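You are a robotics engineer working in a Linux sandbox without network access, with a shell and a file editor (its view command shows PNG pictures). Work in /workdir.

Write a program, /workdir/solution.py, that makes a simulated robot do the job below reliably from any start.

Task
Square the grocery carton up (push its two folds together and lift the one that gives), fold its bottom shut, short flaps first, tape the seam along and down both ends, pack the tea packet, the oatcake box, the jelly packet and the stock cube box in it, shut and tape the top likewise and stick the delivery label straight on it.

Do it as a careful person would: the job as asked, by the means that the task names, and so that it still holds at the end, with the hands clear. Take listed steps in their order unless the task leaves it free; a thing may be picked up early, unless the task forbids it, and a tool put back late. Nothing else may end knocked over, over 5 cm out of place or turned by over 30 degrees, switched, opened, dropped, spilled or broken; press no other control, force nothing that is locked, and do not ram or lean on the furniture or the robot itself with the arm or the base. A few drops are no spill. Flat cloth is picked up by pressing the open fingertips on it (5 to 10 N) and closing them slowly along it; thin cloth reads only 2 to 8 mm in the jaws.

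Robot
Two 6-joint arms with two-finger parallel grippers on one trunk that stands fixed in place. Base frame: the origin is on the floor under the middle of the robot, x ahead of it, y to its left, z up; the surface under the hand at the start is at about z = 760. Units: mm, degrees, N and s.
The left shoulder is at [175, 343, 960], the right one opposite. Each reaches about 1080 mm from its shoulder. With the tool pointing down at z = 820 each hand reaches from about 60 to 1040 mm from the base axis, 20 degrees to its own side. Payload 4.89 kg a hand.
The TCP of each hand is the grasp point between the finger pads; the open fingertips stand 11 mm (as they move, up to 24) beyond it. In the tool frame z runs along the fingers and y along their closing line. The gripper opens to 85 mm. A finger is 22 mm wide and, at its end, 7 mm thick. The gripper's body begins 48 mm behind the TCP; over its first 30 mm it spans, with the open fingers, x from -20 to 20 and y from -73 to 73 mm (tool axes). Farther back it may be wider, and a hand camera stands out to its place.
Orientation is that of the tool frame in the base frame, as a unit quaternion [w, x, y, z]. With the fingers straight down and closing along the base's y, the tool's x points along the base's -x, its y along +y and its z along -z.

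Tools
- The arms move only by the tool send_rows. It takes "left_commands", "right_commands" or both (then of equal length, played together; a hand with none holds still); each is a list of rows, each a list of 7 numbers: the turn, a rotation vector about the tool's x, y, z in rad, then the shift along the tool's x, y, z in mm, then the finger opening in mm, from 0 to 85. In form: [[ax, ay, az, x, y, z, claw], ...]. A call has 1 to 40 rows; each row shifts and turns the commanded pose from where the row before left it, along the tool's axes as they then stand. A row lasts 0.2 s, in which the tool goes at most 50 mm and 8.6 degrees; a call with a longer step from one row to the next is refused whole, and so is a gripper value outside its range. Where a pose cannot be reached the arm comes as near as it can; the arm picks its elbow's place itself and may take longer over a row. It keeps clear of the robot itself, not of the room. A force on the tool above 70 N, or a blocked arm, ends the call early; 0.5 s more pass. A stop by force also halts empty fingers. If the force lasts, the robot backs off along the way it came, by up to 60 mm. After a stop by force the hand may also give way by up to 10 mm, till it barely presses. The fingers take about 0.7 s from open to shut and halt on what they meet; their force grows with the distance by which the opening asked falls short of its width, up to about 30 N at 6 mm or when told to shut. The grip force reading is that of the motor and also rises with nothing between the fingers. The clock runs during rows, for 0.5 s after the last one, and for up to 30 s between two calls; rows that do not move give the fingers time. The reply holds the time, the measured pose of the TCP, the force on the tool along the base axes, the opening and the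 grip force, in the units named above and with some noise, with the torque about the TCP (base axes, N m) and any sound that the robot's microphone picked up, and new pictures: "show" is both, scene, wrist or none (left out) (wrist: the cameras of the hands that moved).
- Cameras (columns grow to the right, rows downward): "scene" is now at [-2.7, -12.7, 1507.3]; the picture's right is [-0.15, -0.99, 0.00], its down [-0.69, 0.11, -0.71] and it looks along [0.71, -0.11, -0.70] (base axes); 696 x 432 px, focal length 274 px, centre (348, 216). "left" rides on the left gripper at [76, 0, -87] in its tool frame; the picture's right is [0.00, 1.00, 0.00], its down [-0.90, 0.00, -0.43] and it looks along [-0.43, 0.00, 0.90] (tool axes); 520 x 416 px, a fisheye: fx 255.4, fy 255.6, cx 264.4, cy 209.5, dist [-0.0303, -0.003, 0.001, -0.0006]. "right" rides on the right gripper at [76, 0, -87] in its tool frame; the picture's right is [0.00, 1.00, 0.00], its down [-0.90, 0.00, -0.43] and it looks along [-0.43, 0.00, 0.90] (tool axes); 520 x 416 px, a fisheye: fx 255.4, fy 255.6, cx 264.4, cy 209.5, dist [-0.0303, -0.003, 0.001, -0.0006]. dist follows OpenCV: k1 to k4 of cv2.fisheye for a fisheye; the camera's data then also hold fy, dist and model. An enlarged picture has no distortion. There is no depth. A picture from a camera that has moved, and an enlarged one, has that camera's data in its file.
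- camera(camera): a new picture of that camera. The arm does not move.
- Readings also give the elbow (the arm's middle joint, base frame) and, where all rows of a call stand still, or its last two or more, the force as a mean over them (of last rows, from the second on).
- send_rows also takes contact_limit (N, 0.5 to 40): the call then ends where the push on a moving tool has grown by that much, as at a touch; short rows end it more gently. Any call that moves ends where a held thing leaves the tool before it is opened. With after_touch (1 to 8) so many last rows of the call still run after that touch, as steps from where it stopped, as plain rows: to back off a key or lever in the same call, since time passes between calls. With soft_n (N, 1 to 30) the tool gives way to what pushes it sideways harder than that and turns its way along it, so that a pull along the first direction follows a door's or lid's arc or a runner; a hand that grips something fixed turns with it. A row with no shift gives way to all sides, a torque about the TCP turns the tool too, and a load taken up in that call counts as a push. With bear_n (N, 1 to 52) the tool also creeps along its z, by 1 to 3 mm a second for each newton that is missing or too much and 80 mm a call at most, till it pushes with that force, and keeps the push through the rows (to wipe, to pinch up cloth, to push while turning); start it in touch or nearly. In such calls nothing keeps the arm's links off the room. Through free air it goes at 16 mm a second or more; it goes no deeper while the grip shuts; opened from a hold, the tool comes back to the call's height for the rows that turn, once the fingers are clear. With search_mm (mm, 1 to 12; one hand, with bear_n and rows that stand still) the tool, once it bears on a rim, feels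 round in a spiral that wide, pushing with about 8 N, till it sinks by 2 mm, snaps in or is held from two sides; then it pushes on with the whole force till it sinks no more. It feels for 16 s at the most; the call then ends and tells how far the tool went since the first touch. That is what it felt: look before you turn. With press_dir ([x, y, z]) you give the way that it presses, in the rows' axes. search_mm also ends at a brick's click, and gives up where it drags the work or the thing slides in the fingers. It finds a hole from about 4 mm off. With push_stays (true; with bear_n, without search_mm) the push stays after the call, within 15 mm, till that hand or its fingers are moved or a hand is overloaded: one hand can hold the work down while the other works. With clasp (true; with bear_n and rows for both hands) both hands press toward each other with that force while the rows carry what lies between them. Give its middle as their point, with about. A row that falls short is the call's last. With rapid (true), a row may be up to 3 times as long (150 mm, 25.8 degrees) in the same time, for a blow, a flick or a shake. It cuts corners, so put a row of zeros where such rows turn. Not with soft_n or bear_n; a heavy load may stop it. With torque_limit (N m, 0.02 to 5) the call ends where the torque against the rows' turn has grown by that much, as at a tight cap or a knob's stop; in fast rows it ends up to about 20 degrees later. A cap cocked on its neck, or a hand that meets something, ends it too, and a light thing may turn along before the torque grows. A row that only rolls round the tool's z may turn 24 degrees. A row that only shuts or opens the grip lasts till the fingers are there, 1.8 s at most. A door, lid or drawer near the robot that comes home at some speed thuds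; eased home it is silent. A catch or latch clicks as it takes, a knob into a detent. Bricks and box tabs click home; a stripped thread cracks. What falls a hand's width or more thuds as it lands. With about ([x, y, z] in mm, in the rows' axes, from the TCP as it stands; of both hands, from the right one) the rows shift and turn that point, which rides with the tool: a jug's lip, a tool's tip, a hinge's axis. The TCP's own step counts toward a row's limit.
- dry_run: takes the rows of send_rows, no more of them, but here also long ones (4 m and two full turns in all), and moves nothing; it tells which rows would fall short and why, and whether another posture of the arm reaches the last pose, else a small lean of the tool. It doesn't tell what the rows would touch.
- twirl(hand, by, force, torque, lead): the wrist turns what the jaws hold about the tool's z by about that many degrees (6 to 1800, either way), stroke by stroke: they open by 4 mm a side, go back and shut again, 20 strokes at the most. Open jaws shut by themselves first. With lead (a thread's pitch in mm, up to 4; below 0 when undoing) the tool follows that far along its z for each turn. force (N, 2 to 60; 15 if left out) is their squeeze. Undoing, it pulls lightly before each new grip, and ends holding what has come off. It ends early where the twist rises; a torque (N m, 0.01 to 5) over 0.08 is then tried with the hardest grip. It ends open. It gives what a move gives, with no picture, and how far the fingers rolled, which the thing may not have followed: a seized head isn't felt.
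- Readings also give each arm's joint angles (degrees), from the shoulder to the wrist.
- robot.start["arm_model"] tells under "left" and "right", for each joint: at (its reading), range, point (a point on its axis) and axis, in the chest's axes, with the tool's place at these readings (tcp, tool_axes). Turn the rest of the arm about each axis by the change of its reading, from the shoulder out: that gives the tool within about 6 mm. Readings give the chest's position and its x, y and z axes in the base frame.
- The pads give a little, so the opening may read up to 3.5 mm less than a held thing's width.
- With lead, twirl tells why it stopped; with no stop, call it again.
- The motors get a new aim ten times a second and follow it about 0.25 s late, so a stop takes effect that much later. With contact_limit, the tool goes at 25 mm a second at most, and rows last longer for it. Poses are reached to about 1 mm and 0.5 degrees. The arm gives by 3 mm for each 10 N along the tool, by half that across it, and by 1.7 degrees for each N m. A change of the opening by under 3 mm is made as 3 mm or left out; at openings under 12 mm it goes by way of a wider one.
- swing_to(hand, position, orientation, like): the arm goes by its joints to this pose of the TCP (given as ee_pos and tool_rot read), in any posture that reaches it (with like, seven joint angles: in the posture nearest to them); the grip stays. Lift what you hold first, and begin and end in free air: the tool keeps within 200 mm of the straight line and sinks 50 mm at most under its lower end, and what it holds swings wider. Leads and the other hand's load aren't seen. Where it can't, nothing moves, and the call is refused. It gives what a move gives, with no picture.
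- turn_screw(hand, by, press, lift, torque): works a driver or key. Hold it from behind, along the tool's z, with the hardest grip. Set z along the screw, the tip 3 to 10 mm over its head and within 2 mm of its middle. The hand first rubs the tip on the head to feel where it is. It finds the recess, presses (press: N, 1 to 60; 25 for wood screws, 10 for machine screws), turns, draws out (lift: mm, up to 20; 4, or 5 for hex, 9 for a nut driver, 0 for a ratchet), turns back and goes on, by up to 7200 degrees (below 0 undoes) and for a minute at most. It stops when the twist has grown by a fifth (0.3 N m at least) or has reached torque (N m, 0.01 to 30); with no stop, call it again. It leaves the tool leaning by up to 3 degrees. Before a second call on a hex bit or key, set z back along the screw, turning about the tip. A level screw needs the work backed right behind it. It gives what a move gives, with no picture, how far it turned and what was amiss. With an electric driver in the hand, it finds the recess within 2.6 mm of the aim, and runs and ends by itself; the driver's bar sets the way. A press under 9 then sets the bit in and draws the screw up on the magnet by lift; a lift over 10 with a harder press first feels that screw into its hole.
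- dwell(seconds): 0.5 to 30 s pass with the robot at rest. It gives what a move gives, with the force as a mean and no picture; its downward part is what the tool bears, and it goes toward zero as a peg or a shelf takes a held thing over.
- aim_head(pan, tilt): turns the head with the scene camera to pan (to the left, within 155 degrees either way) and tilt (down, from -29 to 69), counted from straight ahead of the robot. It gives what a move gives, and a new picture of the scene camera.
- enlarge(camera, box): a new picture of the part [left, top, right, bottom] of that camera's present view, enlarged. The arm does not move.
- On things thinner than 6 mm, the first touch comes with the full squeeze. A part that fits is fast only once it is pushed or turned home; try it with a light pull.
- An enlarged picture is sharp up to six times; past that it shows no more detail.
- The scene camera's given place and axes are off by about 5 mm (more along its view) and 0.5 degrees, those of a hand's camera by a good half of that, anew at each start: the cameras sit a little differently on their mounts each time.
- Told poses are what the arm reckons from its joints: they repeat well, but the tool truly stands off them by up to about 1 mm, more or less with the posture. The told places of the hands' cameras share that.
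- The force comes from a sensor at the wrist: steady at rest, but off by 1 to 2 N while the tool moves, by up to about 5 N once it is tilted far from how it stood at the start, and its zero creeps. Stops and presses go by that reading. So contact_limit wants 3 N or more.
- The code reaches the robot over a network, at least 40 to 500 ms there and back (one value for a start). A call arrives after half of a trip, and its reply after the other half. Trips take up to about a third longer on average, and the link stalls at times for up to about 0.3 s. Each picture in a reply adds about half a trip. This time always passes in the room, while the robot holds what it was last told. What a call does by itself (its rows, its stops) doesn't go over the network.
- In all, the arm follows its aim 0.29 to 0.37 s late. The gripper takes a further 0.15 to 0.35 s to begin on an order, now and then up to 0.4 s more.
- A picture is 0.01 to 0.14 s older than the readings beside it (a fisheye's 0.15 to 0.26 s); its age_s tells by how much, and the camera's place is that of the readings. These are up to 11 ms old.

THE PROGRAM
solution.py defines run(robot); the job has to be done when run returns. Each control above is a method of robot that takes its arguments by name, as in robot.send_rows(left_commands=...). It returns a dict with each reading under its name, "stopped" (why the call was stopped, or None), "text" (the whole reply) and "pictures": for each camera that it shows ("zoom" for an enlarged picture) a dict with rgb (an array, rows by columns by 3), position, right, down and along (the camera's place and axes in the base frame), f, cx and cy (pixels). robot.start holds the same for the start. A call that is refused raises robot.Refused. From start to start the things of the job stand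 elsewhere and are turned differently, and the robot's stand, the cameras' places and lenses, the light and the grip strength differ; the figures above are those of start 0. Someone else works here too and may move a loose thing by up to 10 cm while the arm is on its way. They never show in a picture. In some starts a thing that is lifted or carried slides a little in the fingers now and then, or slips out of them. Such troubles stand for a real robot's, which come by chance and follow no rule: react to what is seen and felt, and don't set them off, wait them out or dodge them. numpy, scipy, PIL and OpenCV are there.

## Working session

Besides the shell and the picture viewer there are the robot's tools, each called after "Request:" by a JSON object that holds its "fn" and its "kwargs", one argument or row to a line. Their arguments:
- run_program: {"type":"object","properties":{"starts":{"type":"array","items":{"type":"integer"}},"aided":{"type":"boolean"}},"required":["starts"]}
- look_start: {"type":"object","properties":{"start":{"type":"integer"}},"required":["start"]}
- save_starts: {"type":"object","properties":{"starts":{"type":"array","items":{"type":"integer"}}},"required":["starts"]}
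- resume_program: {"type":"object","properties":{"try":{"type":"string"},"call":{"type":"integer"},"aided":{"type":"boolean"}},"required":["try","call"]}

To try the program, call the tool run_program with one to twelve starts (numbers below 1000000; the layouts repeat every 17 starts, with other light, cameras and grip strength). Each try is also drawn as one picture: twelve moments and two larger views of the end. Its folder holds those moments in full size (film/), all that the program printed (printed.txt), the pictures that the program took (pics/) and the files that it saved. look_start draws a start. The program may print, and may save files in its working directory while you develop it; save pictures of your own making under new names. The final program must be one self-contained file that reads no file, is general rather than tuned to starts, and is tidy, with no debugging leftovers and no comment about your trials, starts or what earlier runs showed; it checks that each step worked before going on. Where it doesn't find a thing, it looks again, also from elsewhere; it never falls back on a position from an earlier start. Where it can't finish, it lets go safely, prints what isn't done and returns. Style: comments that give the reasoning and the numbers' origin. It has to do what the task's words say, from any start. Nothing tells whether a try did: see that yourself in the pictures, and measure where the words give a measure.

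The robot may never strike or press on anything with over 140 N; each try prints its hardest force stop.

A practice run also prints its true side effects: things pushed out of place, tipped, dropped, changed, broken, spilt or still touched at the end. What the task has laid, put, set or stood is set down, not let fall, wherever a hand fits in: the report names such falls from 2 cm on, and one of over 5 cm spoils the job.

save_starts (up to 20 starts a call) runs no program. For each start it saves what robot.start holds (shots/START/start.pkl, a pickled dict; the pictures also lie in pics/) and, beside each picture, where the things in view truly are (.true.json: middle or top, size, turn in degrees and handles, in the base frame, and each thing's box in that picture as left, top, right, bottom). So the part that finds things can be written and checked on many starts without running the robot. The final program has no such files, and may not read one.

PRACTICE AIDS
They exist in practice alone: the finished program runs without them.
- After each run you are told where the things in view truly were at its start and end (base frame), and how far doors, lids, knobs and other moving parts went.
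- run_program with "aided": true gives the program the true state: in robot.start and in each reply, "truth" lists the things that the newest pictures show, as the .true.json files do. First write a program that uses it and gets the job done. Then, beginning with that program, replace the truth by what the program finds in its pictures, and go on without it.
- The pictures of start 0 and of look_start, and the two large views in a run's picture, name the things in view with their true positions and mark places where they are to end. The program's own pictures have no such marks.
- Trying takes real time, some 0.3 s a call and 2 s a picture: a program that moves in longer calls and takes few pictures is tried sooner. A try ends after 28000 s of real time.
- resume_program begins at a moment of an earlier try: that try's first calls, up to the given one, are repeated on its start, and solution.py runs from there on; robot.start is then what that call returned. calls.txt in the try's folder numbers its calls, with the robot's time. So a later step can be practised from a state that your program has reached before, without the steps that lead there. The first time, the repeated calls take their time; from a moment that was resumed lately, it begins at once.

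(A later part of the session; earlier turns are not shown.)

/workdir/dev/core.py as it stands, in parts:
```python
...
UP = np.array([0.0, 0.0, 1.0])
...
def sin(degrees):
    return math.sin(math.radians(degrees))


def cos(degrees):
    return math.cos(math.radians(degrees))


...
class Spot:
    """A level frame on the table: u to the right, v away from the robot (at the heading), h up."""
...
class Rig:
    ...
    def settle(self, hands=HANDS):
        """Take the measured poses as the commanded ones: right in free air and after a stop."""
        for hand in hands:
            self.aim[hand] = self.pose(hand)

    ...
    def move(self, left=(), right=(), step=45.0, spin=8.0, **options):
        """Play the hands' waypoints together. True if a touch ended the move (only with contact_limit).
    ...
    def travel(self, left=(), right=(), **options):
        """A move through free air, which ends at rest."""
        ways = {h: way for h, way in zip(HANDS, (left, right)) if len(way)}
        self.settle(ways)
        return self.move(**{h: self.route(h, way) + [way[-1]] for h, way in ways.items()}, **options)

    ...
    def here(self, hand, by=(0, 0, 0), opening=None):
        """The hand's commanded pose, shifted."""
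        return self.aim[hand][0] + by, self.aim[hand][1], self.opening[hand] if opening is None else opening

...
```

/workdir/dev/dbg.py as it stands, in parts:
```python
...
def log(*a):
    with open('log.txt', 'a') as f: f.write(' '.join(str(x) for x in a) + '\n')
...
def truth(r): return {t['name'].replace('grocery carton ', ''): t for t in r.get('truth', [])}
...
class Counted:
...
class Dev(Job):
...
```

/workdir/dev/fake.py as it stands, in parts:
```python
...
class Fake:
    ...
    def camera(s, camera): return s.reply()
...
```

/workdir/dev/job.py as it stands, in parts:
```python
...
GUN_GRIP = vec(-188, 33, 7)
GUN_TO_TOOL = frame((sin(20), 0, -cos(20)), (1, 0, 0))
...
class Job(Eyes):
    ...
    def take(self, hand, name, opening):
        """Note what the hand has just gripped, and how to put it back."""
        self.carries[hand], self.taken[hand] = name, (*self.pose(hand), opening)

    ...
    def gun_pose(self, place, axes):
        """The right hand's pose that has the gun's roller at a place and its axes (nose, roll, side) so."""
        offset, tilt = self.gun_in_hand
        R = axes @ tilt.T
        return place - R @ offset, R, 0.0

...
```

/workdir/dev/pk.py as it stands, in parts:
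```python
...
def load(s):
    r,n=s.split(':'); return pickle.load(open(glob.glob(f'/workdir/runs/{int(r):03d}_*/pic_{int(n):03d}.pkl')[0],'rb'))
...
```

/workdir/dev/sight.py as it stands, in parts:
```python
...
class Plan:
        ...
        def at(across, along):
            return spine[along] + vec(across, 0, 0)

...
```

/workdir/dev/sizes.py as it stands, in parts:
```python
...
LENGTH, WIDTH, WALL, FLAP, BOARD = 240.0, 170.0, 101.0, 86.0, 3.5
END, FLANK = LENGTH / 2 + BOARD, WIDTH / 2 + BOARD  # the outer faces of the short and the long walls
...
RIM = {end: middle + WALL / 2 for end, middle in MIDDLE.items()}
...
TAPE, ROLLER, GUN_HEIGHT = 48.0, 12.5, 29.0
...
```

```bash
cd /workdir; sed -n 1180,1470p solution.py
```

```text
        def press_down(hand, since):
            """To 7 degrees past shut, which is the arm's give at the 10 N or so that close the flap."""
            outside = long(hand, since, 15)
            self.travel(**{hand: [shifted(outside, UP * 50), outside]})
            if self.move(**{hand: [long(hand, a) for a in np.linspace(since, 97, 17)]}, step=5, contact_limit=18):
                raise Trouble("a long flap jammed")

        # A flap folds at about 5 N; three times that means that something is in its way.
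        left, right = crease(0, 15)
        self.travel(left=[shifted(left, UP * 45), left], right=[shifted(right, UP * 45), right])
        self.settle()
        if self.together([crease(a) for a in [*np.linspace(0, 98, 26), 98]], step=6, contact_limit=16):
            raise Trouble("the short flaps jammed")
        self.together([crease(a) for a in np.linspace(98, 35, 9)], step=12)
        self.together([[self.here(h, UP * 75 + SIDE[h] * c.U * 15) for h in HANDS]])
        left, right = shorts(35)
        self.travel(left=[shifted(left, UP * 60), left], right=[shifted(right, UP * 60), right])
        self.settle()
        if self.together([shorts(a) for a in np.linspace(35, 92, 20)], step=5, contact_limit=16):
            raise Trouble("the short flaps jammed")

        # At 56 degrees the far flap keeps the short ones down, and the right hand can still get out.
        self.move(left=[self.here("left", UP * 20), self.here("left", UP * 115 - c.U * 50)], step=20)
        self.travel(left=[shifted(pinch(0, 60, 36), UP * 30), pinch(0, 60, 36)])
        self.move(left=[pinch(0, 0, 36)], step=10)
        self.grip(left=0)
        if not self.pinches_board("left"):
            raise Trouble("the long flap is not between the fingers")
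        self.move(left=[pinch(a) for a in range(0, 57, 4)])
        self.move(right=[self.here("right", UP * 20), self.here("right", UP * 120 + c.U * 20)], step=20)
        press_down("right", 0)

        # The near flap now holds the short ones. The far one is let go where it rests, and then pressed shut as well.
        self.move(left=[pinch(a) for a in range(56, 24, -4)])
        self.grip(left=30)
        self.move(left=[pinch(27, 60, 30), shifted(pinch(27, 60, 30), UP * 70)], step=20)
        press_down("left", 24)
        self.state = end + " ajar"
        self.together([[long(h, a) for h in HANDS] for a in np.arange(90, 29, -10)], step=12)
        self.together([[self.here(h, UP * 60 + SIDE[h] * c.U * 80) for h in HANDS]])

    # ------------------------------------------------------------ taping

    def gun_pose(self, place, axes):
        """The right hand's pose that has the gun's roller at a place and its axes (nose, roll, side) so."""
        offset, tilt = self.gun_in_hand
        R = axes @ tilt.T
        return place - R @ offset, R, 0.0

    def measure_gun(self):
        """See how the gun sits in the fingers; gives where its hub seems to be."""
        photo, (p, R), (offset, tilt) = self.photo("right"), self.pose("right"), self.gun_in_hand
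        seen = find_hub(photo, p + R @ (offset + tilt @ HUB), R @ tilt)
        if seen is None:
            raise Trouble("the tape gun does not show in the hand")
        hub, tilt = seen[0], R.T @ seen[1]
        self.gun_in_hand = R.T @ (hub - p) - self.hub_error - tilt @ HUB, tilt
        return hub

    def take_gun(self):
        gun = self.see("tape gun")
        axes = np.column_stack([gun.V, -gun.U, UP])
        place, R = gun.at(0, 0, GUN_HEIGHT) + axes @ (GUN_GRIP - HANDLE * (1, 1, 0)), axes @ GUN_TO_TOOL
        # The last joint's range ends just past 171 degrees. If that is too little, the closing fingers turn the gun the rest.
        R = turn(UP, max(0.0, self.joints("right", (place, R))[5] % 360 - 171)) @ R
        self.travel(right=[(place + UP * 170, R, 44), (place + UP * 45, R, 44)])
        self.settle(["right"])
        if self.move(right=[(place, R, 44)], step=5, contact_limit=8):
            raise Trouble("the fingers met the tape gun")
        self.grip(right=0)
        if not HANDLE_WIDTH - 4 < self.width("right") < HANDLE_WIDTH + 5:
            raise Trouble("the tape gun's handle is not between the fingers")
        self.gun_in_hand, self.hub_error = (-GUN_TO_TOOL.T @ GUN_GRIP, GUN_TO_TOOL.T), np.zeros(3)
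        # While the gun still lies on the table the hub's height is known, and shows the camera's error along its view.
        self.hub_error = R.T @ UP * (self.measure_gun()[2] - TABLE - GUN_HEIGHT - HUB[2])
        self.gun_rest = self.pose("right")[0] + R @ (self.gun_in_hand[0] - self.hub_error), R @ GUN_TO_TOOL.T
        self.take("right", "tape gun", 44)
        self.move(right=[self.here("right", UP * 30)], step=6)
        self.move(right=[self.here("right", UP * 270)], step=25)

    def tape(self, end):
        """One strip: up the right end wall, along the seam and down the left wall, while the left hand holds the carton.

        Tape sticks from about 4 N on the roller. On a wall, 7 N is as much as the grip bears at the gun's lever.
        """
        self.slide_to(self.work, MIDDLE[end])
        c, top = self.carton, RIM[end] + BOARD / 2
        self.take_gun()

        def gun(u, h, tilt):
            """The roller over the seam's line; the nose points down at tilt 0, and to the right at 90."""
            nose = c.U * sin(tilt) - UP * cos(tilt)
            return self.gun_pose(c.at(u, 0, h), np.column_stack([nose, np.cross(nose, c.V), -c.V]))

        def hold(h):
            """One finger on each long flap, to both sides of the tape's track, near the left end."""
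            return c.tip((-85, 0, h), (sin(25), 0, -cos(25)), (-1, 0, 0), TAPE + 18, (FINGER, 0))

        # The leaflet shows the tape about 50 mm down the ends; it reaches some 10 mm beyond the roller.
        # At a tilt of -33 the roll, which trails the roller, keeps off the wall and the wrist stays high above the table.
        wall, low, first = END + ROLLER, top - 47, -33
        self.travel(right=[gun(wall + 40, top + 90, first), gun(wall + 25, low, first)], step=30)
        # The flaps close at 12 N; the rest of the 20 N keeps the carton from sliding.
        self.travel(left=[hold(top + 110), hold(top + 65)])
        self.tare("left")
        self.move(left=[hold(top - 6)] * 2, step=6)
        self.bear("left", -UP, 20)
        self.measure_gun()
        # The hand leans to make up for a gun that has turned; past 15 degrees it would meet the other arm at the last wall.
        if np.linalg.norm(turn_between(self.gun_in_hand[1], GUN_TO_TOOL.T)) > math.radians(15):
            raise Trouble("the tape gun has turned too far in the fingers")
        self.move(right=[gun(wall + 5, low, first)], step=4)
        self.tare("right")
        right = wall + 5 - self.bear("right", -c.U, 6.5, 22)
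        right -= self.stroke("right", UP * (top - 3 - low), -c.U, 6.5, 20)

        # The long flaps end 5 mm short of the walls. A pressed roller would catch on that step, so it passes corners 4 mm clear.
        corner = [(ROLLER + np.interp(a, [0, 30], [0, 4]), a) for a in range(0, 91, 10)]
        self.move(right=[gun(right - ROLLER + r * cos(a), top + r * sin(a), first * (1 - a / 90)) for r, a in corner], step=4)
        last = LENGTH / 2 - 6
        self.move(right=[gun(last, top + ROLLER + 3, 0)], step=4)
        self.tare("right")
        deck = top + ROLLER + 3 - self.bear("right", -UP, 8, 18)
        deck -= self.stroke("right", -c.U * (last - 10), -UP, 8, 60)

        # Nearly half the seam is taped and keeps the flaps shut, so the left hand can make way.
        self.state = end + " shut"
        self.move(left=[self.here("left", UP * 30), self.here("left", UP * 60 - c.U * 60)], step=15)
        away = shifted(home("left"), UP * 60)
        self.travel(left=[away])
        deck -= self.stroke("right", -c.U * (last + 10), -UP, 8, 70)

        # With the gun tilted over the left end, the left hand fits in on the far flap. Its 26 N hold the carton against the roller.
        self.move(right=[gun(-last, deck, t) for t in range(0, 53, 4)])
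        aside = c.tip((-80, 58, top + 25), (0.8, -0.9, -1), UP, 0)
        wait = shifted(aside, c.V * 40 + UP * 60 - c.U * 120)
        self.travel(left=[wait, aside])
        self.tare("left")
        self.bear("left", -UP, 26, 40)
        corner = [gun(-END - (ROLLER + 4) * sin(a), top + (ROLLER + 4) * cos(a), 52 + a / 5) for a in range(10, 91, 10)]
        self.move(right=corner + [gun(-wall - 4, top - 6, 70)], step=4)
        self.tare("right")
        self.bear("right", c.U, 7, 22)
        self.stroke("right", -UP * (top - 6 - low), c.U, 7, 14)

        # The tape parts on the blade once it is drawn out by 100 mm; aslant, so that the wrist keeps off the left arm.
        self.move(right=[gun(-wall - 20, low, 70), shifted(gun(-wall - 95, low + 10, 70), c.V * 70)], step=10)
        self.move(left=[self.here("left", UP * 25)], right=[shifted(gun(-wall - 50, low + 10, 70), c.V * 20)], step=10)
        self.travel(left=[wait, away])
        self.travel(right=[gun(-wall - 40, top + 60, 40), gun(0, top + 60, 0), gun(wall + 40, top + 90, first)])
        self.put_back("right")

    def is_taped(self, end):
        """Whether the flaps are shut and tape shows, every 2 mm, along the seam and down both end walls; a speck or two may not."""
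        if self.see_carton(end + " ajar", end + " shut") != end + " shut":
            return False
        c, top = self.carton, RIM[end] + BOARD / 2
        bare = bare_stretch(self.plan.photo, c, [(u, top) for u in range(-116, 117, 2)])
        for hand in HANDS:
            photo = self.look(hand, c.at(SIDE[hand] * 250, 0, top + 160), c.heading).photo
            bare += bare_stretch(photo, c, [(SIDE[hand] * END, top - down) for down in range(8, 39, 2)])
        return bare < 4

    # ------------------------------------------------------------ packing

    def floor_for(self, name):
        """The height that a good is to stand on: the two layers of bottom flaps, and what is already on its stack."""
        return 2 * BOARD + sum(GOODS[other][2] for other in self.packed if STACK[other] == STACK[name])

    def is_packed(self, name):
        self.see_carton("top open")
        seen = self.plan.fit(packet(name, self.floor_for(name)), self.carton, WIDTH / 2, 180)
        inside = np.all(np.abs(self.carton.local(seen.spot.at(0, 0, 0))[:2]) < (END, FLANK))
        # The goods are much alike in shape, and the oatcake box is nearly the board's colour: ask for strong edges all round.
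        if inside and seen.clear and seen.edges > 0.6:
            self.packed.append(name)
        return name in self.packed

    def pack(self, name):
        c, (_, wide, high), u = self.carton, GOODS[name], STACK[name]
        good, inward = self.see(name), -np.sign(u)
        # The fingertips go 19 mm down the good's sides, and stay 12 mm above its base. They take it 12 mm off its middle,
        # with the camera on that side: in the carton, that is the side away from the end wall.
        depth, offset = min(19.0, high - 12.0), 12.0
        way = -math.copysign(1, good.U @ c.U)
        # The goods lie about 25 mm apart, so the fingers open by only 9 mm a side.
        above = good.tip((offset * way, 0, TRAY_FLOOR + high + 25), -UP, (way, 0, 0), wide + 18)
        self.travel(left=[shifted(above, UP * 30 - BASE.V * 25), above])
        if self.touch("left", -UP * (25 + depth), 8, 5) is not None:
            raise Trouble("the fingers met the " + name)
        # 4 mm under its width holds a light box, and stays short of the full squeeze, which might spoil it.
        self.grip(left=wide - 4)
        if not wide - 2.8 < self.width("left") < wide + 4:
            raise Trouble("the %s is not between the fingers" % name)
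        self.take("left", name, wide + 18)
        self.move(left=[self.here("left", UP * 15), self.here("left", UP * 45 - good.V * 10)], step=10)

        # Across with its base 25 mm above the flaps, and down by feel till it stands.
        over = c.tip((u + offset * inward, 0, RIM["top"] + FLAP + 25 + high - depth), -UP, (inward, 0, 0), wide - 4)
        risen = vec(min(good.x, self.work.x), good.y, over[0][2]), above[1]
        self.travel(left=[risen, over], step=30)
        down = over[0][2] - tip_reach(wide) - (TABLE + self.floor_for(name) + high - depth)
        went = self.touch("left", -UP * (down + 12), 4, 5)
        # It may have slid a little in the fingers, but not by half the height of the lowest good.
        if went is None or went < down - 14:
            raise Trouble("the %s did not go down into the carton" % name)
        del self.carries["left"]
        self.grip(left=wide + 12)
        self.move(left=[over[:2]], step=25)

    # ------------------------------------------------------------ labelling

    def is_labelled(self):
        self.see_carton("top shut")
        return self.plan.fit(label(RIM["top"] + BOARD), self.carton.moved(v=LABEL_AT, by=90), 60, 30).clear

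    def stick_label(self):
        """Peel the label off by the end that overhangs the feeder, lay it free end first, and wipe it down."""
        c, top, half = self.carton, RIM["top"] + BOARD / 2, LABEL[1] / 2
        sheet = self.see("label")

        def pinch(v, h=0.0):
            """As near to level as the wrist gets over the table, and open just enough for the lower finger to pass under."""
            return *sheet.tip((0, v - half, FEEDER + h), (0, sin(74), -cos(74)), (1, 0, 0), 0)[:2], 24

        def hold(at, u, h, pitch, opening=0.0):
            """The label trails to the left; u is where its middle would lie. The fingers point `pitch` from straight down."""
            return at.tip((u + half - LABEL_PINCH - 2, LABEL_AT, top + h), (-sin(pitch), 0, -cos(pitch)), (0, 1, 0), opening)

        def wipe(u, h):
            """Two fingertips, each a sixth of the label's width in from a long edge."""
            return c.tip((u, LABEL_AT, top + h), (sin(20), 0, -cos(20)), (-1, 0, 0), 44, (FINGER, 0))

        self.travel(right=[pinch(-53, 120), pinch(-18, 8)])
        self.settle(["right"])
        if self.move(right=[pinch(-10), pinch(LABEL_PINCH)], step=4, contact_limit=6):
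            raise Trouble("the fingers met the label feeder")
        self.grip(right=0)
        self.take("right", "label", 24)
        self.move(right=[self.here("right", UP * 30)], step=2)
        self.move(right=[self.here("right", UP * 40 - sheet.V * 10)], step=4)

        # Paper doesn't show in the finger opening, so the left camera tells whether and how it hangs in the fingers:
        # at a height where its sagging end is clear of the carton, and 20 mm farther in, where there is brown all round it.
        over, hanging = c.moved(v=20), c.moved(-8, LABEL_AT + 20, 90)
        self.travel(right=[self.here("right", UP * 140), hold(c, 23, 170, 70), hold(over, -5, 75, 70)], step=30)
        plan = self.look("left", hanging.at(0, 0, top + 75 + 260), c.heading)
        seen = plan.fit(label(top + 79, [(90 - 70, sag) for sag in range(6, 36, 2)]), hanging, 30, 15)
        if not seen.clear:
            del self.carries["right"]
            raise Trouble("the label is not in the fingers")
        # The frame in which the same hold puts the label straight and in its place.
        at = c.moved(-8, LABEL_AT, 90).moved(*seen.spot.local(over.at(0, 0, 0))[:2], c.heading - seen.spot.heading)
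        self.travel(left=[wipe(-120, 220)])
        self.move(right=[hold(at, -5, 75, 70)] * 2, step=3)
        # As the label flattens on the way down it takes 5 mm more length. The hand steepens to keep its knuckles off the carton.
        self.move(right=[hold(at, *way) for way in ((-5, 56, 70), (-3, 45, 68), (-1, 35, 65), (0, 25, 61), (0, 16, 57))], step=3)

        # The left hand presses the laid end on, so that the label stays as the sticky end comes off the right finger.
        self.travel(left=[wipe(-40, 100), wipe(-35, 8)])
        self.tare("left")
        self.bear("left", -UP, 8, 22)
        del self.carries["right"]
        self.move(right=[hold(at, 0, 20, 57, 14)] * 5)
        self.move(right=[hold(at, 53, 36, 57, 14)], step=4)

        # Wiping would drag the carton along, so the right hand holds it by the far flap. Out to each end of the label in turn.
        steady = c.tip((95, 45, top + 8), (-sin(35), 0, -cos(35)), (1, 0, 0), 30, (FINGER, 0))
        self.travel(right=[hold(at, 90, 80, 57, 14), shifted(steady, UP * 50), steady])
        self.tare("right")
        self.bear("right", -UP, 20, 30)
        self.stroke("left", c.U * (half + 30), -UP, 8, 32)
        self.move(left=[self.here("left", UP * 15), wipe(-25, 12), wipe(-25, 5)], step=10)
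        self.bear("left", -UP, 8, 22)
        self.stroke("left", -c.U * (half - 29), -UP, 8, 32)
        self.together([[self.here(h, UP * 25) for h in HANDS]], step=8)


def run(robot):
    job = Job(robot)
    steps = job.steps()
    while steps and job.achieve(*steps[0][1:]):
        steps.pop(0)
    job.withdraw()
    print("Not done: " + ", ".join(step[0] for step in steps) if steps else "The carton is packed, taped and labelled.")
```

```bash
cd /workdir; ls runs/050_start5004 runs/050_start5004/pics | head -120; cat runs/050_start5004/printed.txt; tail -60 runs/050_start5004/calls.txt | cut -c1-250
```

```text
runs/050_start5004:
calls.txt
film
film.png
pics
printed.txt
solution.py

runs/050_start5004/pics:
000_left.json
000_left.png
000_right.json
000_right.png
000_scene.json
000_scene.png
005_left.json
005_left.png
009_left.json
009_left.png
013_left.json
013_left.png
017_left.json
017_left.png
021_left.json
021_left.png
027_right.json
027_right.png
031_right.json
031_right.png
035_right.json
035_right.png
039_right.json
039_right.png
043_right.json
043_right.png
049_left.json
049_left.png
053_left.json
053_left.png
065_left.json
065_left.png
086_left.json
086_left.png
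090_left.json
090_left.png
108_left.json
108_left.png
111_left.json
111_left.png
128_left.json
128_left.png
131_left.json
131_left.png
144_left.json
144_left.png
173_left.json
173_left.png
176_left.json
176_left.png
181_right.json
181_right.png
186_right.json
186_right.png
196_right.json
196_right.png
251_right.json
251_right.png
260_left.json
260_left.png
263_left.json
263_left.png
267_right.json
267_right.png
272_left.json
272_left.png
284_left.json
284_left.png
298_left.json
298_left.png
301_left.json
301_left.png
315_left.json
315_left.png
318_left.json
318_left.png
321_left.json
321_left.png
335_left.json
335_left.png
338_left.json
338_left.png
341_left.json
341_left.png
354_left.json
354_left.png
357_left.json
357_left.png
360_left.json
360_left.png
373_left.json
373_left.png
376_left.json
376_left.png
379_left.json
379_left.png
391_left.json
391_left.png
394_left.json
394_left.png
405_left.json
405_left.png
432_left.json
432_left.png
435_left.json
435_left.png
439_right.json
439_right.png
445_right.json
445_right.png
454_left.json
Trouble: the tape gun slipped out of the fingers
Trouble: the tape gun is nowhere to be seen
Trouble: the tape gun is nowhere to be seen
Trouble: the tape gun is nowhere to be seen
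Not done: tape the top, stick the label on
421 1229.3 s camera
422 1235.1 s send_rows
423 1236.0 s send_rows
424 1236.1 s camera
425 1242.0 s send_rows
426 1242.9 s send_rows
427 1243.0 s camera
428 1246.2 s send_rows
429 1248.0 s send_rows
430 1252.1 s send_rows
431 1257.0 s send_rows
432 1257.9 s send_rows
433 1258.0 s camera
434 1267.2 s send_rows
435 1271.3 s send_rows
436 1272.2 s send_rows
437 1272.3 s camera
438 1277.2 s send_rows
439 1278.1 s send_rows
440 1278.2 s camera
441 1284.1 s send_rows
442 1284.9 s send_rows
443 1285.0 s camera
444 1290.9 s send_rows
445 1291.8 s send_rows
446 1291.9 s camera
447 1297.7 s send_rows
448 1298.7 s send_rows
449 1298.7 s camera
450 1301.9 s send_rows
451 1303.8 s send_rows
452 1307.9 s send_rows
453 1312.8 s send_rows
454 1313.7 s send_rows
455 1313.8 s camera
456 1323.7 s send_rows
457 1327.8 s send_rows
458 1328.7 s send_rows
459 1328.8 s camera
460 1333.6 s send_rows
461 1334.5 s send_rows
462 1334.7 s camera
463 1340.5 s send_rows
464 1341.3 s send_rows
465 1341.4 s camera
466 1347.2 s send_rows
467 1348.1 s send_rows
468 1348.2 s camera
469 1354.1 s send_rows
470 1355.0 s send_rows
471 1355.1 s camera
472 1358.4 s send_rows
473 1360.3 s send_rows
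474 1364.4 s send_rows
475 1369.3 s send_rows
476 1370.2 s send_rows
477 1370.3 s camera
478 1375.5 s send_rows
479 1377.4 s send_rows
480 1383.1 s send_rows
```

```bash
cd /workdir; sed -n 385,425p runs/050_start5004/calls.txt | cut -c1-250; ls runs/050_start5004/pics | tail -50; ls runs/050_start5004/film
```

```text
385 1131.0 s send_rows
386 1131.1 s camera
387 1136.8 s send_rows
388 1139.2 s send_rows
389 1141.3 s send_rows
390 1142.2 s send_rows
391 1142.3 s camera
392 1144.0 s send_rows
393 1146.9 s send_rows
394 1153.2 s send_rows
395 1155.3 s send_rows
396 1157.2 s send_rows
397 1161.5 s send_rows
398 1166.4 s send_rows
399 1167.3 s send_rows
400 1167.4 s camera
401 1176.6 s send_rows
402 1182.3 s send_rows
403 1185.0 s send_rows
404 1186.5 s send_rows
405 1189.2 s send_rows
406 1190.7 s send_rows
407 1192.6 s send_rows
408 1197.5 s send_rows
409 1201.6 s send_rows
410 1202.5 s send_rows
411 1202.6 s camera
412 1212.0 s send_rows
413 1216.1 s send_rows
414 1217.0 s send_rows
415 1217.1 s camera
416 1221.9 s send_rows
417 1222.8 s send_rows
418 1222.8 s camera
419 1228.3 s send_rows
420 1229.2 s send_rows
421 1229.3 s camera
422 1235.1 s send_rows
423 1236.0 s send_rows
424 1236.1 s camera
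425 1242.0 s send_rows
405_left.json
405_left.png
432_left.json
432_left.png
435_left.json
435_left.png
439_right.json
439_right.png
445_right.json
445_right.png
454_left.json
454_left.png
466_left.json
466_left.png
470_right.json
470_right.png
473_right.json
473_right.png
476_right.json
476_right.png
479_right.json
479_right.png
482_right.json
482_right.png
488_left.json
488_left.png
493_right.json
493_right.png
496_right.json
496_right.png
499_right.json
499_right.png
502_right.json
502_right.png
505_right.json
505_right.png
511_left.json
511_left.png
515_right.json
515_right.png
519_right.json
519_right.png
522_right.json
522_right.png
525_right.json
525_right.png
528_right.json
528_right.png
534_left.json
534_left.png
00_0s.png
01_43s.png
02_87s.png
03_138s.png
04_201s.png
05_294s.png
06_472s.png
07_654s.png
08_864s.png
09_1028s.png
10_1202s.png
11_1383s.png
```

View /workdir/runs/050_start5004/film.png

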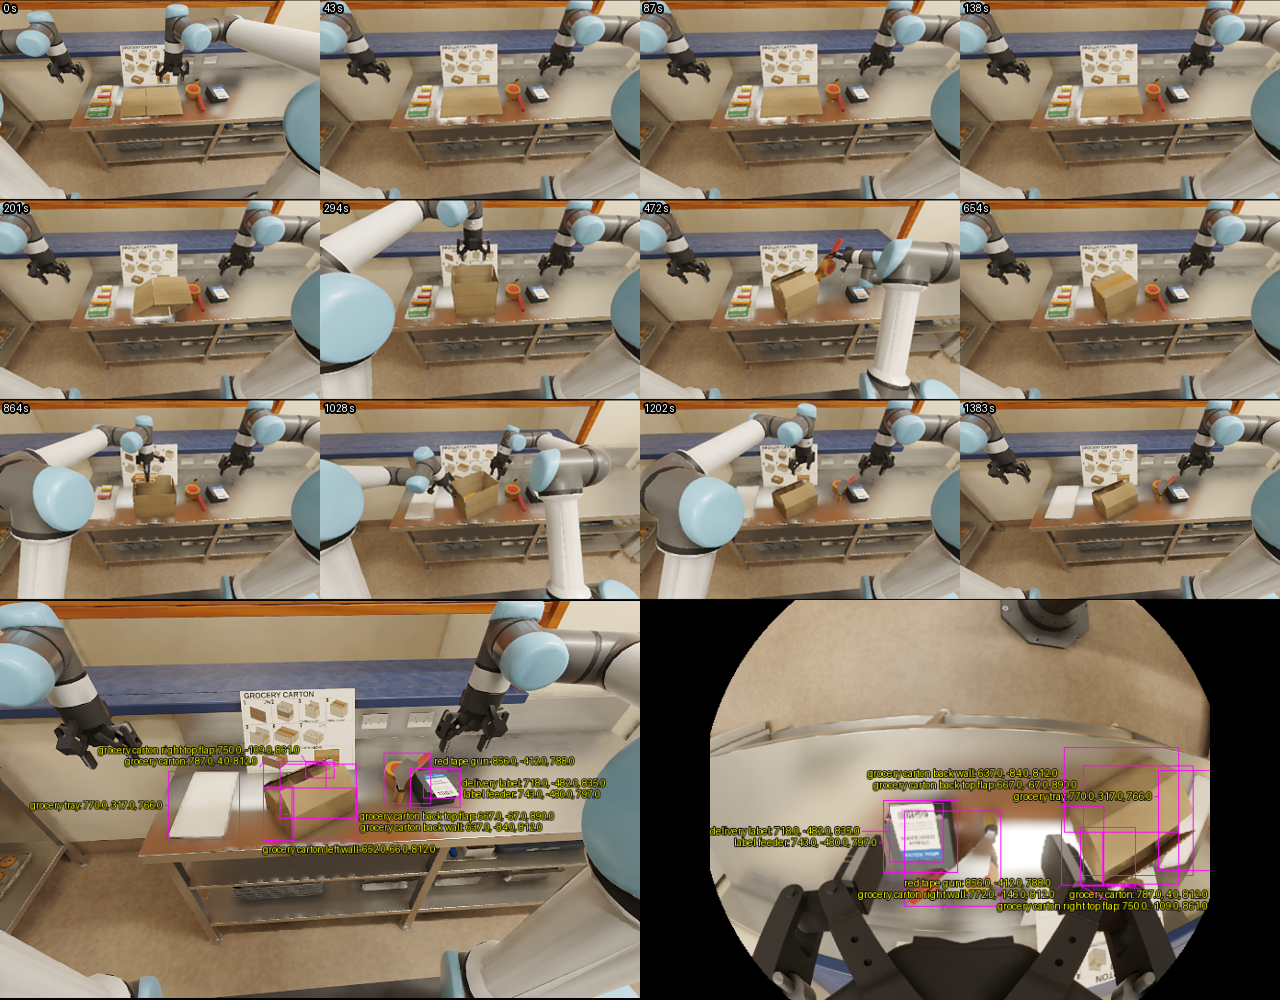

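```bash
cd /workdir; python3 - <<'E'
from PIL import Image
import glob
fs=['439_right','445_right','470_right','473_right','476_right','479_right']
ims=[Image.open(f'runs/050_start5004/pics/{f}.png') for f in fs]
W,H=ims[0].size
m=Image.new('RGB',(W*3,H*2))
for i,im in enumerate(ims): m.paste(im,((i%3)*W,(i//3)*H))
m.save('/tmp/m.png')
E
cat runs/050_start5004/pics/445_right.json; sed -n 150,185p runs/050_start5004/calls.txt
```

```text
{"position": [754.6, -344.2, 903.9], "right": [0.0603, -0.9982, 0.003], "down": [-0.9932, -0.0596, 0.0999], "along": [-0.0995, -0.0091, -0.995], "f": 255.4, "cx": 264.4, "cy": 209.5, "fy": 255.6, "dist": [-0.0303, -0.003, 0.001, -0.0006], "model": "fisheye", "age_s": 0.181}150 461.4 s send_rows
151 464.4 s send_rows
152 471.8 s send_rows
153 476.0 s send_rows
154 477.3 s send_rows
155 480.6 s send_rows
156 482.1 s send_rows
157 482.9 s send_rows
158 483.0 s camera
159 485.0 s send_rows
160 486.3 s send_rows
161 487.8 s send_rows
162 489.2 s send_rows
163 490.8 s send_rows
164 492.3 s send_rows
165 494.0 s send_rows
166 495.5 s send_rows
167 496.9 s send_rows
168 498.8 s send_rows
169 500.3 s send_rows
170 502.2 s send_rows
171 503.7 s send_rows
172 505.6 s send_rows
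173 507.1 s send_rows
174 515.2 s send_rows
175 516.3 s send_rows
176 517.6 s send_rows
177 519.1 s send_rows
178 520.5 s send_rows
179 524.2 s send_rows
180 527.9 s send_rows
181 529.5 s send_rows
182 531.0 s send_rows
183 533.9 s send_rows
184 538.2 s send_rows
185 542.5 s send_rows
```

View /tmp/m.png

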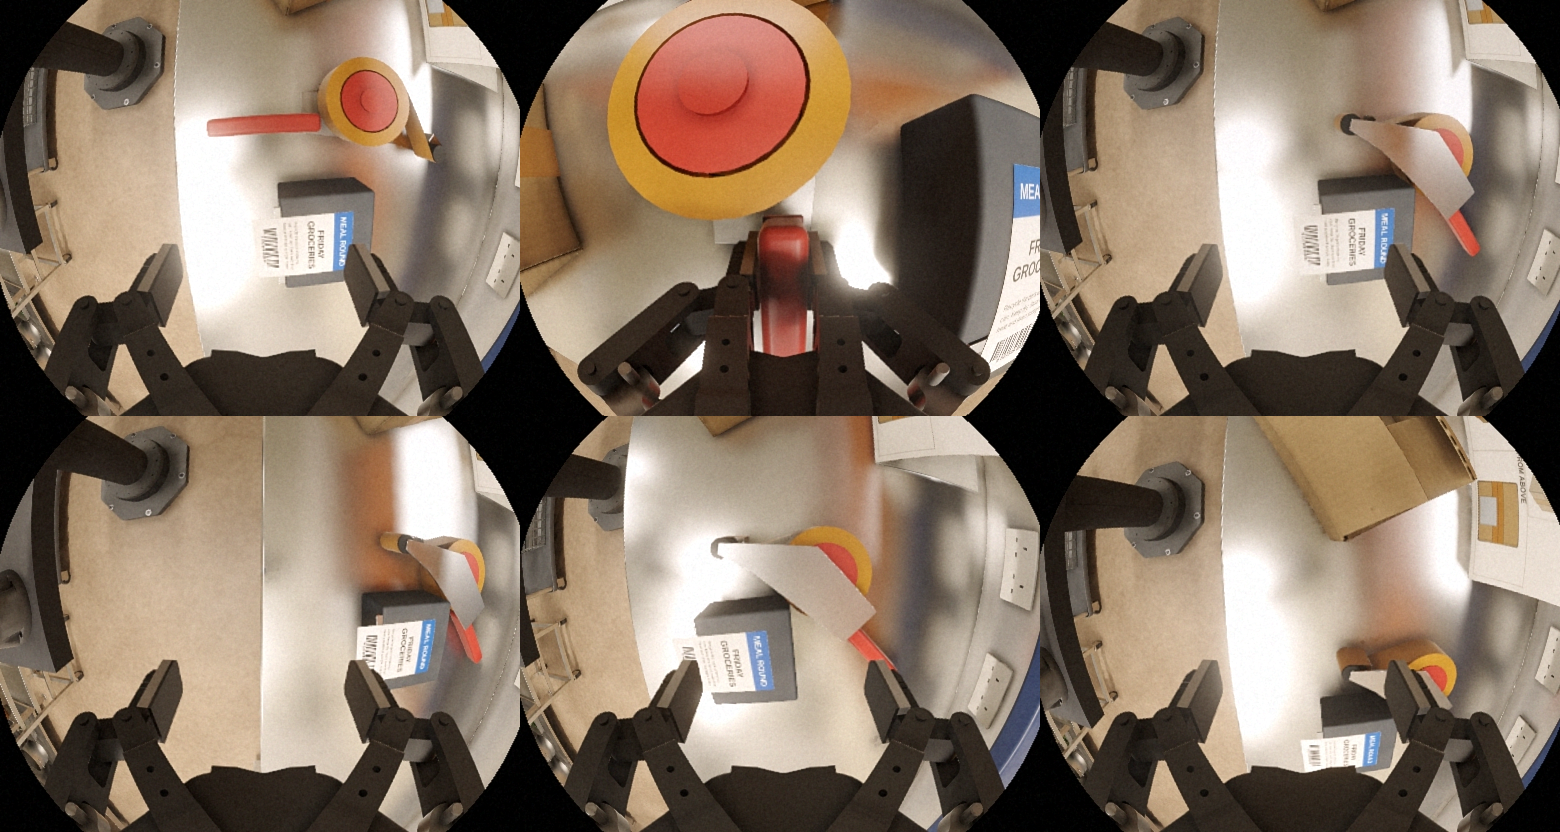

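```bash
cd /workdir/dev; cat mk.sh all.sh res.sh; cat dbg.py; ls; ls old
```

```text
#!/bin/bash
# usage: mk.sh file...   -> solution.py
cd /workdir/dev; cat "$@" > ../solution.py; python3 -m py_compile ../solution.py
#!/bin/bash
# usage: all.sh [last step]  -> dev build from the start
cd /workdir/dev; printf "\n\ndef run(robot):\n    run_steps(robot, last=%s)\n" ${1:-99} > /tmp/r.py
./mk.sh core.py sizes.py sight.py eyes.py job.py dbg.py /tmp/r.py
#!/bin/bash
# usage: res.sh RUN first [last] [peek regex] -> builds solution.py for resuming, prints the call number
cd /workdir/dev; src=$(basename $(ls -d ../runs/$1*)); printf "\n\ndef run(robot):\n    run_steps(robot, '%s', %s, %s, peek='%s')\n" $src $2 ${3:-99} "$4" > /tmp/r.py
./mk.sh core.py sizes.py sight.py eyes.py job.py dbg.py /tmp/r.py; echo $src; grep "STEP $2 " ../runs/$src/log.txt


import json, pickle, os, sys, time
np.set_printoptions(precision=1, suppress=True, linewidth=250)
Spot.__repr__ = lambda s: '(%.1f, %.1f, %.1f deg)' % (s.x, s.y, s.heading)
def log(*a):
    with open('log.txt', 'a') as f: f.write(' '.join(str(x) for x in a) + '\n')
def fmt(v): return ','.join('%.1f' % x for x in v)
def truth(r): return {t['name'].replace('grocery carton ', ''): t for t in r.get('truth', [])}
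def tr(r):
    T = truth(r); out = []
    for n in sorted(T):
        t = T[n]
        if 'now' in t: out.append('%s=%.0f' % (''.join(w[0] for w in n.split()), t['now']))
        elif n == 'inside': out.append('in %s y%s' % (t.get('top'), t.get('yaw')))
    return ' '.join(out)
def caller():
    f = sys._getframe(2); names = []
    while f:
        n = f.f_code.co_name
        if n not in ('send', 'move', 'call', 'together', 'travel', '<lambda>', 'run', 'photo', 'run_steps', 'fly', 'achieve', 'look', 'find') and f.f_globals is globals(): names.append('%s:%d' % (n, f.f_lineno))
        f = f.f_back
    return '<'.join(names[:2])
class Counted:
    def __init__(s, robot, n=0): s._r = robot; s.n = n; s.start = robot.start; s.Refused = robot.Refused; s.job = None; s.peek = None; s.box = (270, 120, 420, 240); s.known = {}
    def __getattr__(s, name):
        f = getattr(s._r, name)
        def call(**kw):
            s.n += 1; r = f(**kw); g = s.job; who = caller()
            line = '%d t%.0f %s' % (s.n, r.get('t', 0), who)
            if r.get('pictures'): s.last = r
            if name == 'send_rows':
                for h in HANDS:
                    F = np.array(r[h + '_ft_force'])
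                    if h + '_commands' in kw or np.linalg.norm(F) > 6.5:
                        p = np.array(r[h + '_ee_pos']); e = p - g.aim[h][0]
                        line += ' |%s %s' % (h[0], ','.join('%.0f' % x for x in p)) + (' e' + fmt(e) if np.abs(e).max() > 1.5 else '') + ' F' + fmt(F) + ' w%.0f' % r[h + '_width']
            else:
                line += ' ' + name + ' ' + tr(r)
                for k, t in truth(r).items():
                    if 'size' in t and 'centre' in t:
                        v = np.array([*t['centre'], t['yaw'], t.get('tilt', 0)])
                        if k in s.known and np.abs(v - s.known[k]).max() > 3 and max(v[2], s.known[k][2]) < (850 if 'gun' in k else 9999): line += '\n    MOVED %s %s -> %s' % (k, fmt(s.known[k]), fmt(v))
                        s.known[k] = v
                for k, p in r['pictures'].items():
                    pickle.dump(dict(pic=p, truth=truth(r), who=who, now={k: v for k, v in g.now.items() if k not in ('pictures', 'truth')}, state=snapshot(g)), open('pic_%03d.pkl' % s.n, 'wb'))
            odd = [l.replace('the force on the tool changed by as much as was asked', 'TOUCH').split('; the commanded')[0][:160] for l in r['text'].splitlines() if not l.startswith(('t:', 'left_', 'right_', 'chest', 'head pan', 'left joints', 'right joints'))]
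            log(line, *(odd if name == 'send_rows' else []))
            if name == 'send_rows' and s.peek and s.peek(who):
                s.n += 1; q = s._r.enlarge(camera='scene', box=list(s.box)); log('   ', s.n, 'peek', tr(q))
            return r
        return call
def snapshot(g):
    def enc(v):
        if isinstance(v, Spot): return ('Spot', v.x, v.y, v.heading)
        if isinstance(v, dict): return {k: enc(x) for k, x in v.items()}
        return v
    return {k: enc(v) for k, v in g.__dict__.items() if k not in ('robot', 'now', 'arm', 'plan')}
def restore(g, s):
    def dec(v):
        if isinstance(v, tuple) and len(v) == 4 and isinstance(v[0], str) and v[0] == 'Spot': return Spot(*v[1:])
        if isinstance(v, dict): return {k: dec(x) for k, x in v.items()}
        return v
    g.__dict__.update({k: dec(v) for k, v in s.items()})
def shot(g, box=(250, 110, 430, 250)):
    try: return g.robot.enlarge(camera='scene', box=list(box))
    except Exception as e: log('no shot', e)
def wrap(a, about=0.0, period=180.0): return (a - about + period / 2) % period - period / 2 + about
def box_truth(T):
    for k in ('top flap', 'bottom flap', 'wall'):
        if 'left ' + k in T and 'right ' + k in T:
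            key = 'centre' if k == 'wall' else 'pivot'
            a, b = np.array(T['left ' + k][key]), np.array(T['right ' + k][key]); d = a - b
            return Spot(*((a + b) / 2)[:2], wrap(math.degrees(math.atan2(d[1], d[0])) - 90))
    for k in ('top flap', 'bottom flap'):
        if 'front ' + k in T and 'back ' + k in T:
            a, b = np.array(T['front ' + k]['pivot']), np.array(T['back ' + k]['pivot']); d = a - b
            return Spot(*((a + b) / 2)[:2], wrap(math.degrees(math.atan2(d[1], d[0]))))
    i = T['inside']; return Spot(*i['top'][:2], wrap(i['yaw'] + 90))
def tube_truth(T):
    i = T['inside']; return Spot(*i['top'][:2], wrap(i['yaw'] + 90)).moved(v=44.3), (T['left wall']['now'] if 'left wall' in T else 180 - T['back wall']['now'])
def true_spot(T, name, state):
    if name == 'carton': return tube_truth(T)[0] if state in ('flat', 'skewed', 'square') else box_truth(T)
    if name == 'tape gun': t = T['red tape gun']; return Spot(*t['handles'][0][:2], t['yaw']).moved(u=-1, v=6)
    t = T['delivery label' if name == 'label' else name]; return Spot(*t['centre'][:2], t['yaw'] + 90)
_fit = Plan.fit
def fit_logged(s, parts, guess, reach, swing):
    t0 = time.time(); r = _fit(s, parts, guess, reach, swing)
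    name = [k for k, v in {**CARTON, **THINGS}.items() if v[0] is parts] or [sys._getframe(1).f_code.co_name]
    log('    fit', name[0], r.spot, [x if isinstance(x, tuple) else float(x) for x in r.shapes], 'q %.2f %.2f' % r[2:], '%.1fs' % (time.time() - t0)); return r
Plan.fit = fit_logged
_bare = bare_stretch
def bare_stretch(photo, carton, track):
    rgb, _ = photo.sample(np.array([[carton.at(u, v * s, h) for v in (8, 12, 16, 36, 40, 44) for s in (-1, 1)] for u, h in track]))
    tape, board = (part.sum(1)[:, 1] / part.sum(1)[:, 0] for part in np.split(rgb, 2, axis=1))
    n = _bare(photo, carton, track); log('    bare', n, np.percentile(100 * tape / board, [0, 50, 90, 100]).round()); return n
def print(*a): log('PRINT', *a)
class Dev(Job):
    def find(s, name, *a):
        state, seen = super().find(name, *a)
        try: t = true_spot(truth(s.robot.last), name, state); log('   SEEN', name, state, 'err', fmt(t.local(seen.spot.at(0, 0, 0))[:2]), '%.1f' % wrap(seen.spot.heading - t.heading))
        except KeyError: log('   SEEN', name, state)
        return state, seen
    def calibrate(s, name):
        super().calibrate(name); log('   OFFSET', s.offset[THINGS[name][1]])
    def measure_gun(s):
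        hub = super().measure_gun(); o, t = s.gun_in_hand; T = truth(s.robot.last); p, R = s.pose('right')
        log('   GUN turn %.1f grip' % math.degrees(math.atan2(t[2, 0], t[0, 0])), -t.T @ o, 'err', s.hub_error, 'true handle', 'red tape gun' in T and t.T @ (R.T @ (np.array(T['red tape gun']['handles'][0]) - p) - o)); return hub
def run_steps(robot, source=None, first=0, last=99, cls=None, peek=None):
    c = Counted(robot); c.peek = peek and (lambda who: re.search(peek, who))
    if source:
        s = pickle.load(open('/workdir/runs/%s/ck_%d.pkl' % (source, first), 'rb'))
        c.start = {**s['start'], **robot.start}; c.n = s['n']
    g = (cls or Dev)(c); c.job = g
    if source: restore(g, s['state'])
    for i, (name, done, work) in enumerate(g.steps()):
        if i < first: continue
        pickle.dump(dict(n=c.n, state=snapshot(g), start={k: c.start[k] for k in ('arm_model', 'chest position')}), open('ck_%d.pkl' % i, 'wb'))
        log('==== STEP', i, name, 'from call', c.n, 'real %.0f' % (time.time() % 100000))
        if i > last: return g
        try:
            if not g.achieve(done, work): log('GAVE UP', name); return g
        except Exception as e:
            import traceback; log(traceback.format_exc(limit=-4)); shot(g); return g
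    g.withdraw(); log('ALL DONE', 'real %.0f' % (time.time() % 100000))
    return g
def mid(robot, source, step, n):
    c = Counted(robot); s = pickle.load(open('/workdir/runs/%s/ck_%d.pkl' % (source, step), 'rb'))
    c.start = {**s['start'], **robot.start}; c.n = n
    g = Dev(c); c.job = g; restore(g, s['state']); g.settle(); g.opening = {h: g.width(h) for h in HANDS}
    return g
all.sh
clear.py
cmp.py
core.py
dbg.py
ev.py
eyes.py
eyes0.py
fake.py
fk.py
geo.py
job.py
lay.py
log.sh
main.py
mk.sh
mont.py
old
orth.py
ortho.py
pk.py
pv.py
r0.py
res.sh
sight.py
sizes.py
sum.sh
t1.py
t10.py
t11.py
t12.py
t13.py
t14.py
t15.py
t16.py
t2.py
t3.py
t4.py
t5.py
t6.py
t7.py
t8.py
t9.py
x1.py
x2.py
base0.py
c1.py
c2.py
c3.py
c4.py
core.py
core0.py
dbg.py
dbg0.py
e1.py
e10.py
e11.py
e12.py
e13.py
e14.py
e15.py
e16.py
e17.py
e2.py
e3.py
e4.py
e5.py
e6.py
e7.py
e8.py
e9.py
fake.py
job.py
sight.py
v1
v2
v3
v4
v5
v6
```

```bash
cd /workdir; grep -il "turned too far\|slipped" runs/*/printed.txt runs/*/log.txt 2>/dev/null; for f in runs/04[89]*/ runs/050*/; do echo $f $(grep -h Trouble $f/printed.txt $f/log.txt 2>/dev/null | sort | uniq -c | tr '\n' ';' | cut -c1-200); done
```

```text
runs/050_start456794/printed.txt
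runs/050_start5004/printed.txt
runs/050_start70006/printed.txt
runs/047_start14/log.txt
runs/048_start16/log.txt
runs/048_start10/ 3 PRINT Trouble: the stock cube box is nowhere to be seen;
runs/048_start11/
runs/048_start13/
runs/048_start15/
runs/048_start16/ 1 PRINT Trouble: the jelly packet slipped out of the fingers;
runs/048_start3/
runs/048_start6/
runs/048_start8/
runs/049_start1012/
runs/049_start17/ 1 PRINT Trouble: the right hand found nothing to press on;
runs/049_start18/
runs/049_start19/
runs/049_start2013/
runs/049_start21/
runs/049_start22/
runs/049_start24/
runs/049_start29/
runs/049_start3022/
runs/049_start31/
runs/049_start4011/
runs/050_start123463/
runs/050_start456794/ 1 Trouble: the carton slipped out of the fingers;
runs/050_start5001/
runs/050_start5004/ 3 Trouble: the tape gun is nowhere to be seen; 1 Trouble: the tape gun slipped out of the fingers;
runs/050_start5006/
runs/050_start5008/
runs/050_start5009/
runs/050_start5011/
runs/050_start5013/
runs/050_start5014/
runs/050_start70006/ 1 Trouble: the carton slipped out of the fingers; 1 Trouble: the tape gun has turned too far in the fingers;
runs/050_start987654/
```

Request:
{"fn": "save_starts", "kwargs": {
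  "starts": [5004]
}}

```text
shots/5004: start.pkl, pics/000_scene.true.json, pics/000_right.true.json, pics/000_left.true.json
```

```bash
cd /workdir; grep -h "GUN" runs/04[789]*/log.txt | cut -c1-120 | awk '{print $3}' | tr '\n' ' '; echo; for f in runs/04[789]*/log.txt; do echo -n "$f "; grep GUN $f | awk '{printf "%s ", $3}'; echo; done
```

```text
19.9 24.6 20.0 20.6 20.3 20.1 20.0 20.3 19.9 19.8 19.9 20.1 19.6 19.8 19.6 22.7 48.8 19.7 23.4 29.2 20.2 30.1 47.0 20.4 32.9 34.0 19.6 19.9 19.8 19.4 19.8 19.6 20.0 19.8 19.9 19.9 20.0 21.4 19.4 19.7 21.8 19.8 20.2 20.6 20.3 20.0 20.2 20.0 20.1 20.1 19.8 19.8 19.5 19.6 19.7 19.5 20.0 20.0 19.8 19.7 19.9 19.6 20.0 27.4 32.1 20.2 22.1 25.8 20.2 21.5 46.5 20.0 20.3 19.9 19.8 19.8 19.7 20.3 20.1 20.2 20.2 19.9 20.1 20.3 20.3 20.1 20.1 20.1 19.9 20.0 27.6 28.1 19.9 20.1 19.5 19.8 20.4 21.3 19.7 20.0 19.7 19.8 23.8 44.7 19.9 20.2 20.1 20.0 20.2 19.5 19.8 19.8 20.2 20.2 20.2 20.5 20.2 20.7 21.4 19.9 19.8 20.0 19.9 19.9 19.7 20.7 20.6 20.6 20.6 20.6 20.7 
runs/047_start14/log.txt 19.9 24.6 
runs/047_start5/log.txt 
runs/047_start9/log.txt 20.0 20.6 20.3 20.1 20.0 20.3 
runs/048_start10/log.txt 19.9 19.8 19.9 20.1 19.6 19.8 
runs/048_start11/log.txt 19.6 22.7 48.8 19.7 23.4 29.2 
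runs/048_start13/log.txt 20.2 30.1 47.0 20.4 32.9 34.0 
runs/048_start15/log.txt 19.6 19.9 19.8 19.4 19.8 19.6 
runs/048_start16/log.txt 20.0 19.8 19.9 19.9 20.0 21.4 
runs/048_start3/log.txt 19.4 19.7 21.8 19.8 20.2 20.6 
runs/048_start6/log.txt 20.3 20.0 20.2 20.0 20.1 20.1 
runs/048_start8/log.txt 19.8 19.8 19.5 19.6 19.7 19.5 
runs/049_start1012/log.txt 20.0 20.0 19.8 19.7 19.9 19.6 
runs/049_start17/log.txt 20.0 27.4 32.1 20.2 22.1 25.8 20.2 21.5 46.5 
runs/049_start18/log.txt 20.0 20.3 19.9 19.8 19.8 19.7 
runs/049_start19/log.txt 20.3 20.1 20.2 20.2 19.9 20.1 
runs/049_start2013/log.txt 20.3 20.3 20.1 20.1 20.1 19.9 
runs/049_start21/log.txt 20.0 27.6 28.1 19.9 20.1 19.5 
runs/049_start22/log.txt 19.8 20.4 21.3 19.7 20.0 19.7 
runs/049_start24/log.txt 19.8 23.8 44.7 19.9 20.2 20.1 
runs/049_start29/log.txt 20.0 20.2 19.5 19.8 19.8 20.2 
runs/049_start3022/log.txt 20.2 20.2 20.5 20.2 20.7 21.4 
runs/049_start31/log.txt 19.9 19.8 20.0 19.9 19.9 19.7 
runs/049_start4011/log.txt 20.7 20.6 20.6 20.6 20.6 20.7 
```

```bash
cd /workdir/dev; cat > x3.py <<'E'


def run(robot):
    c = Counted(robot); s = pickle.load(open('/workdir/shots/5004/start.pkl', 'rb'))
    c.start = {**s, **robot.start}; c.n = 391
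    g = Dev(c); c.job = g
    g.settle(); g.opening['right'] = 0.0
    g.gun_in_hand, g.hub_error = (-GUN_TO_TOOL.T @ GUN_GRIP, GUN_TO_TOOL.T), np.zeros(3)
    g.take('right', 'tape gun', 44)
    cc, top = Spot(712, -40, 30.4), RIM['top'] + BOARD / 2
    def gun(u, h, tilt):
        nose = cc.U * sin(tilt) - UP * cos(tilt)
        return g.gun_pose(cc.at(u, 0, h), np.column_stack([nose, np.cross(nose, cc.V), -cc.V]))
    wall, low, first = END + ROLLER, top - 47, -33
    def note():
        log('    M', g.now['right_moment'], 'grip', g.now['right_grip_force'], 'w', g.now['right_width'])
        c.camera(camera='right'); r = c.enlarge(camera='scene', box=[330, 60, 560, 250])
        log('    gun', truth(r).get('red tape gun'))
    try:
        note()
        g.move(right=[g.here("right", UP * 30)], step=6); note()
        g.move(right=[g.here("right", UP * 270)], step=25); note()
        g.travel(right=[gun(wall + 40, top + 90, first), gun(wall + 25, low, first)], step=30); note()
    except Trouble as e:
        log('TROUBLE', e); note()
E
./mk.sh core.py sizes.py sight.py eyes.py job.py dbg.py x3.py
```

```text
(no output)
```

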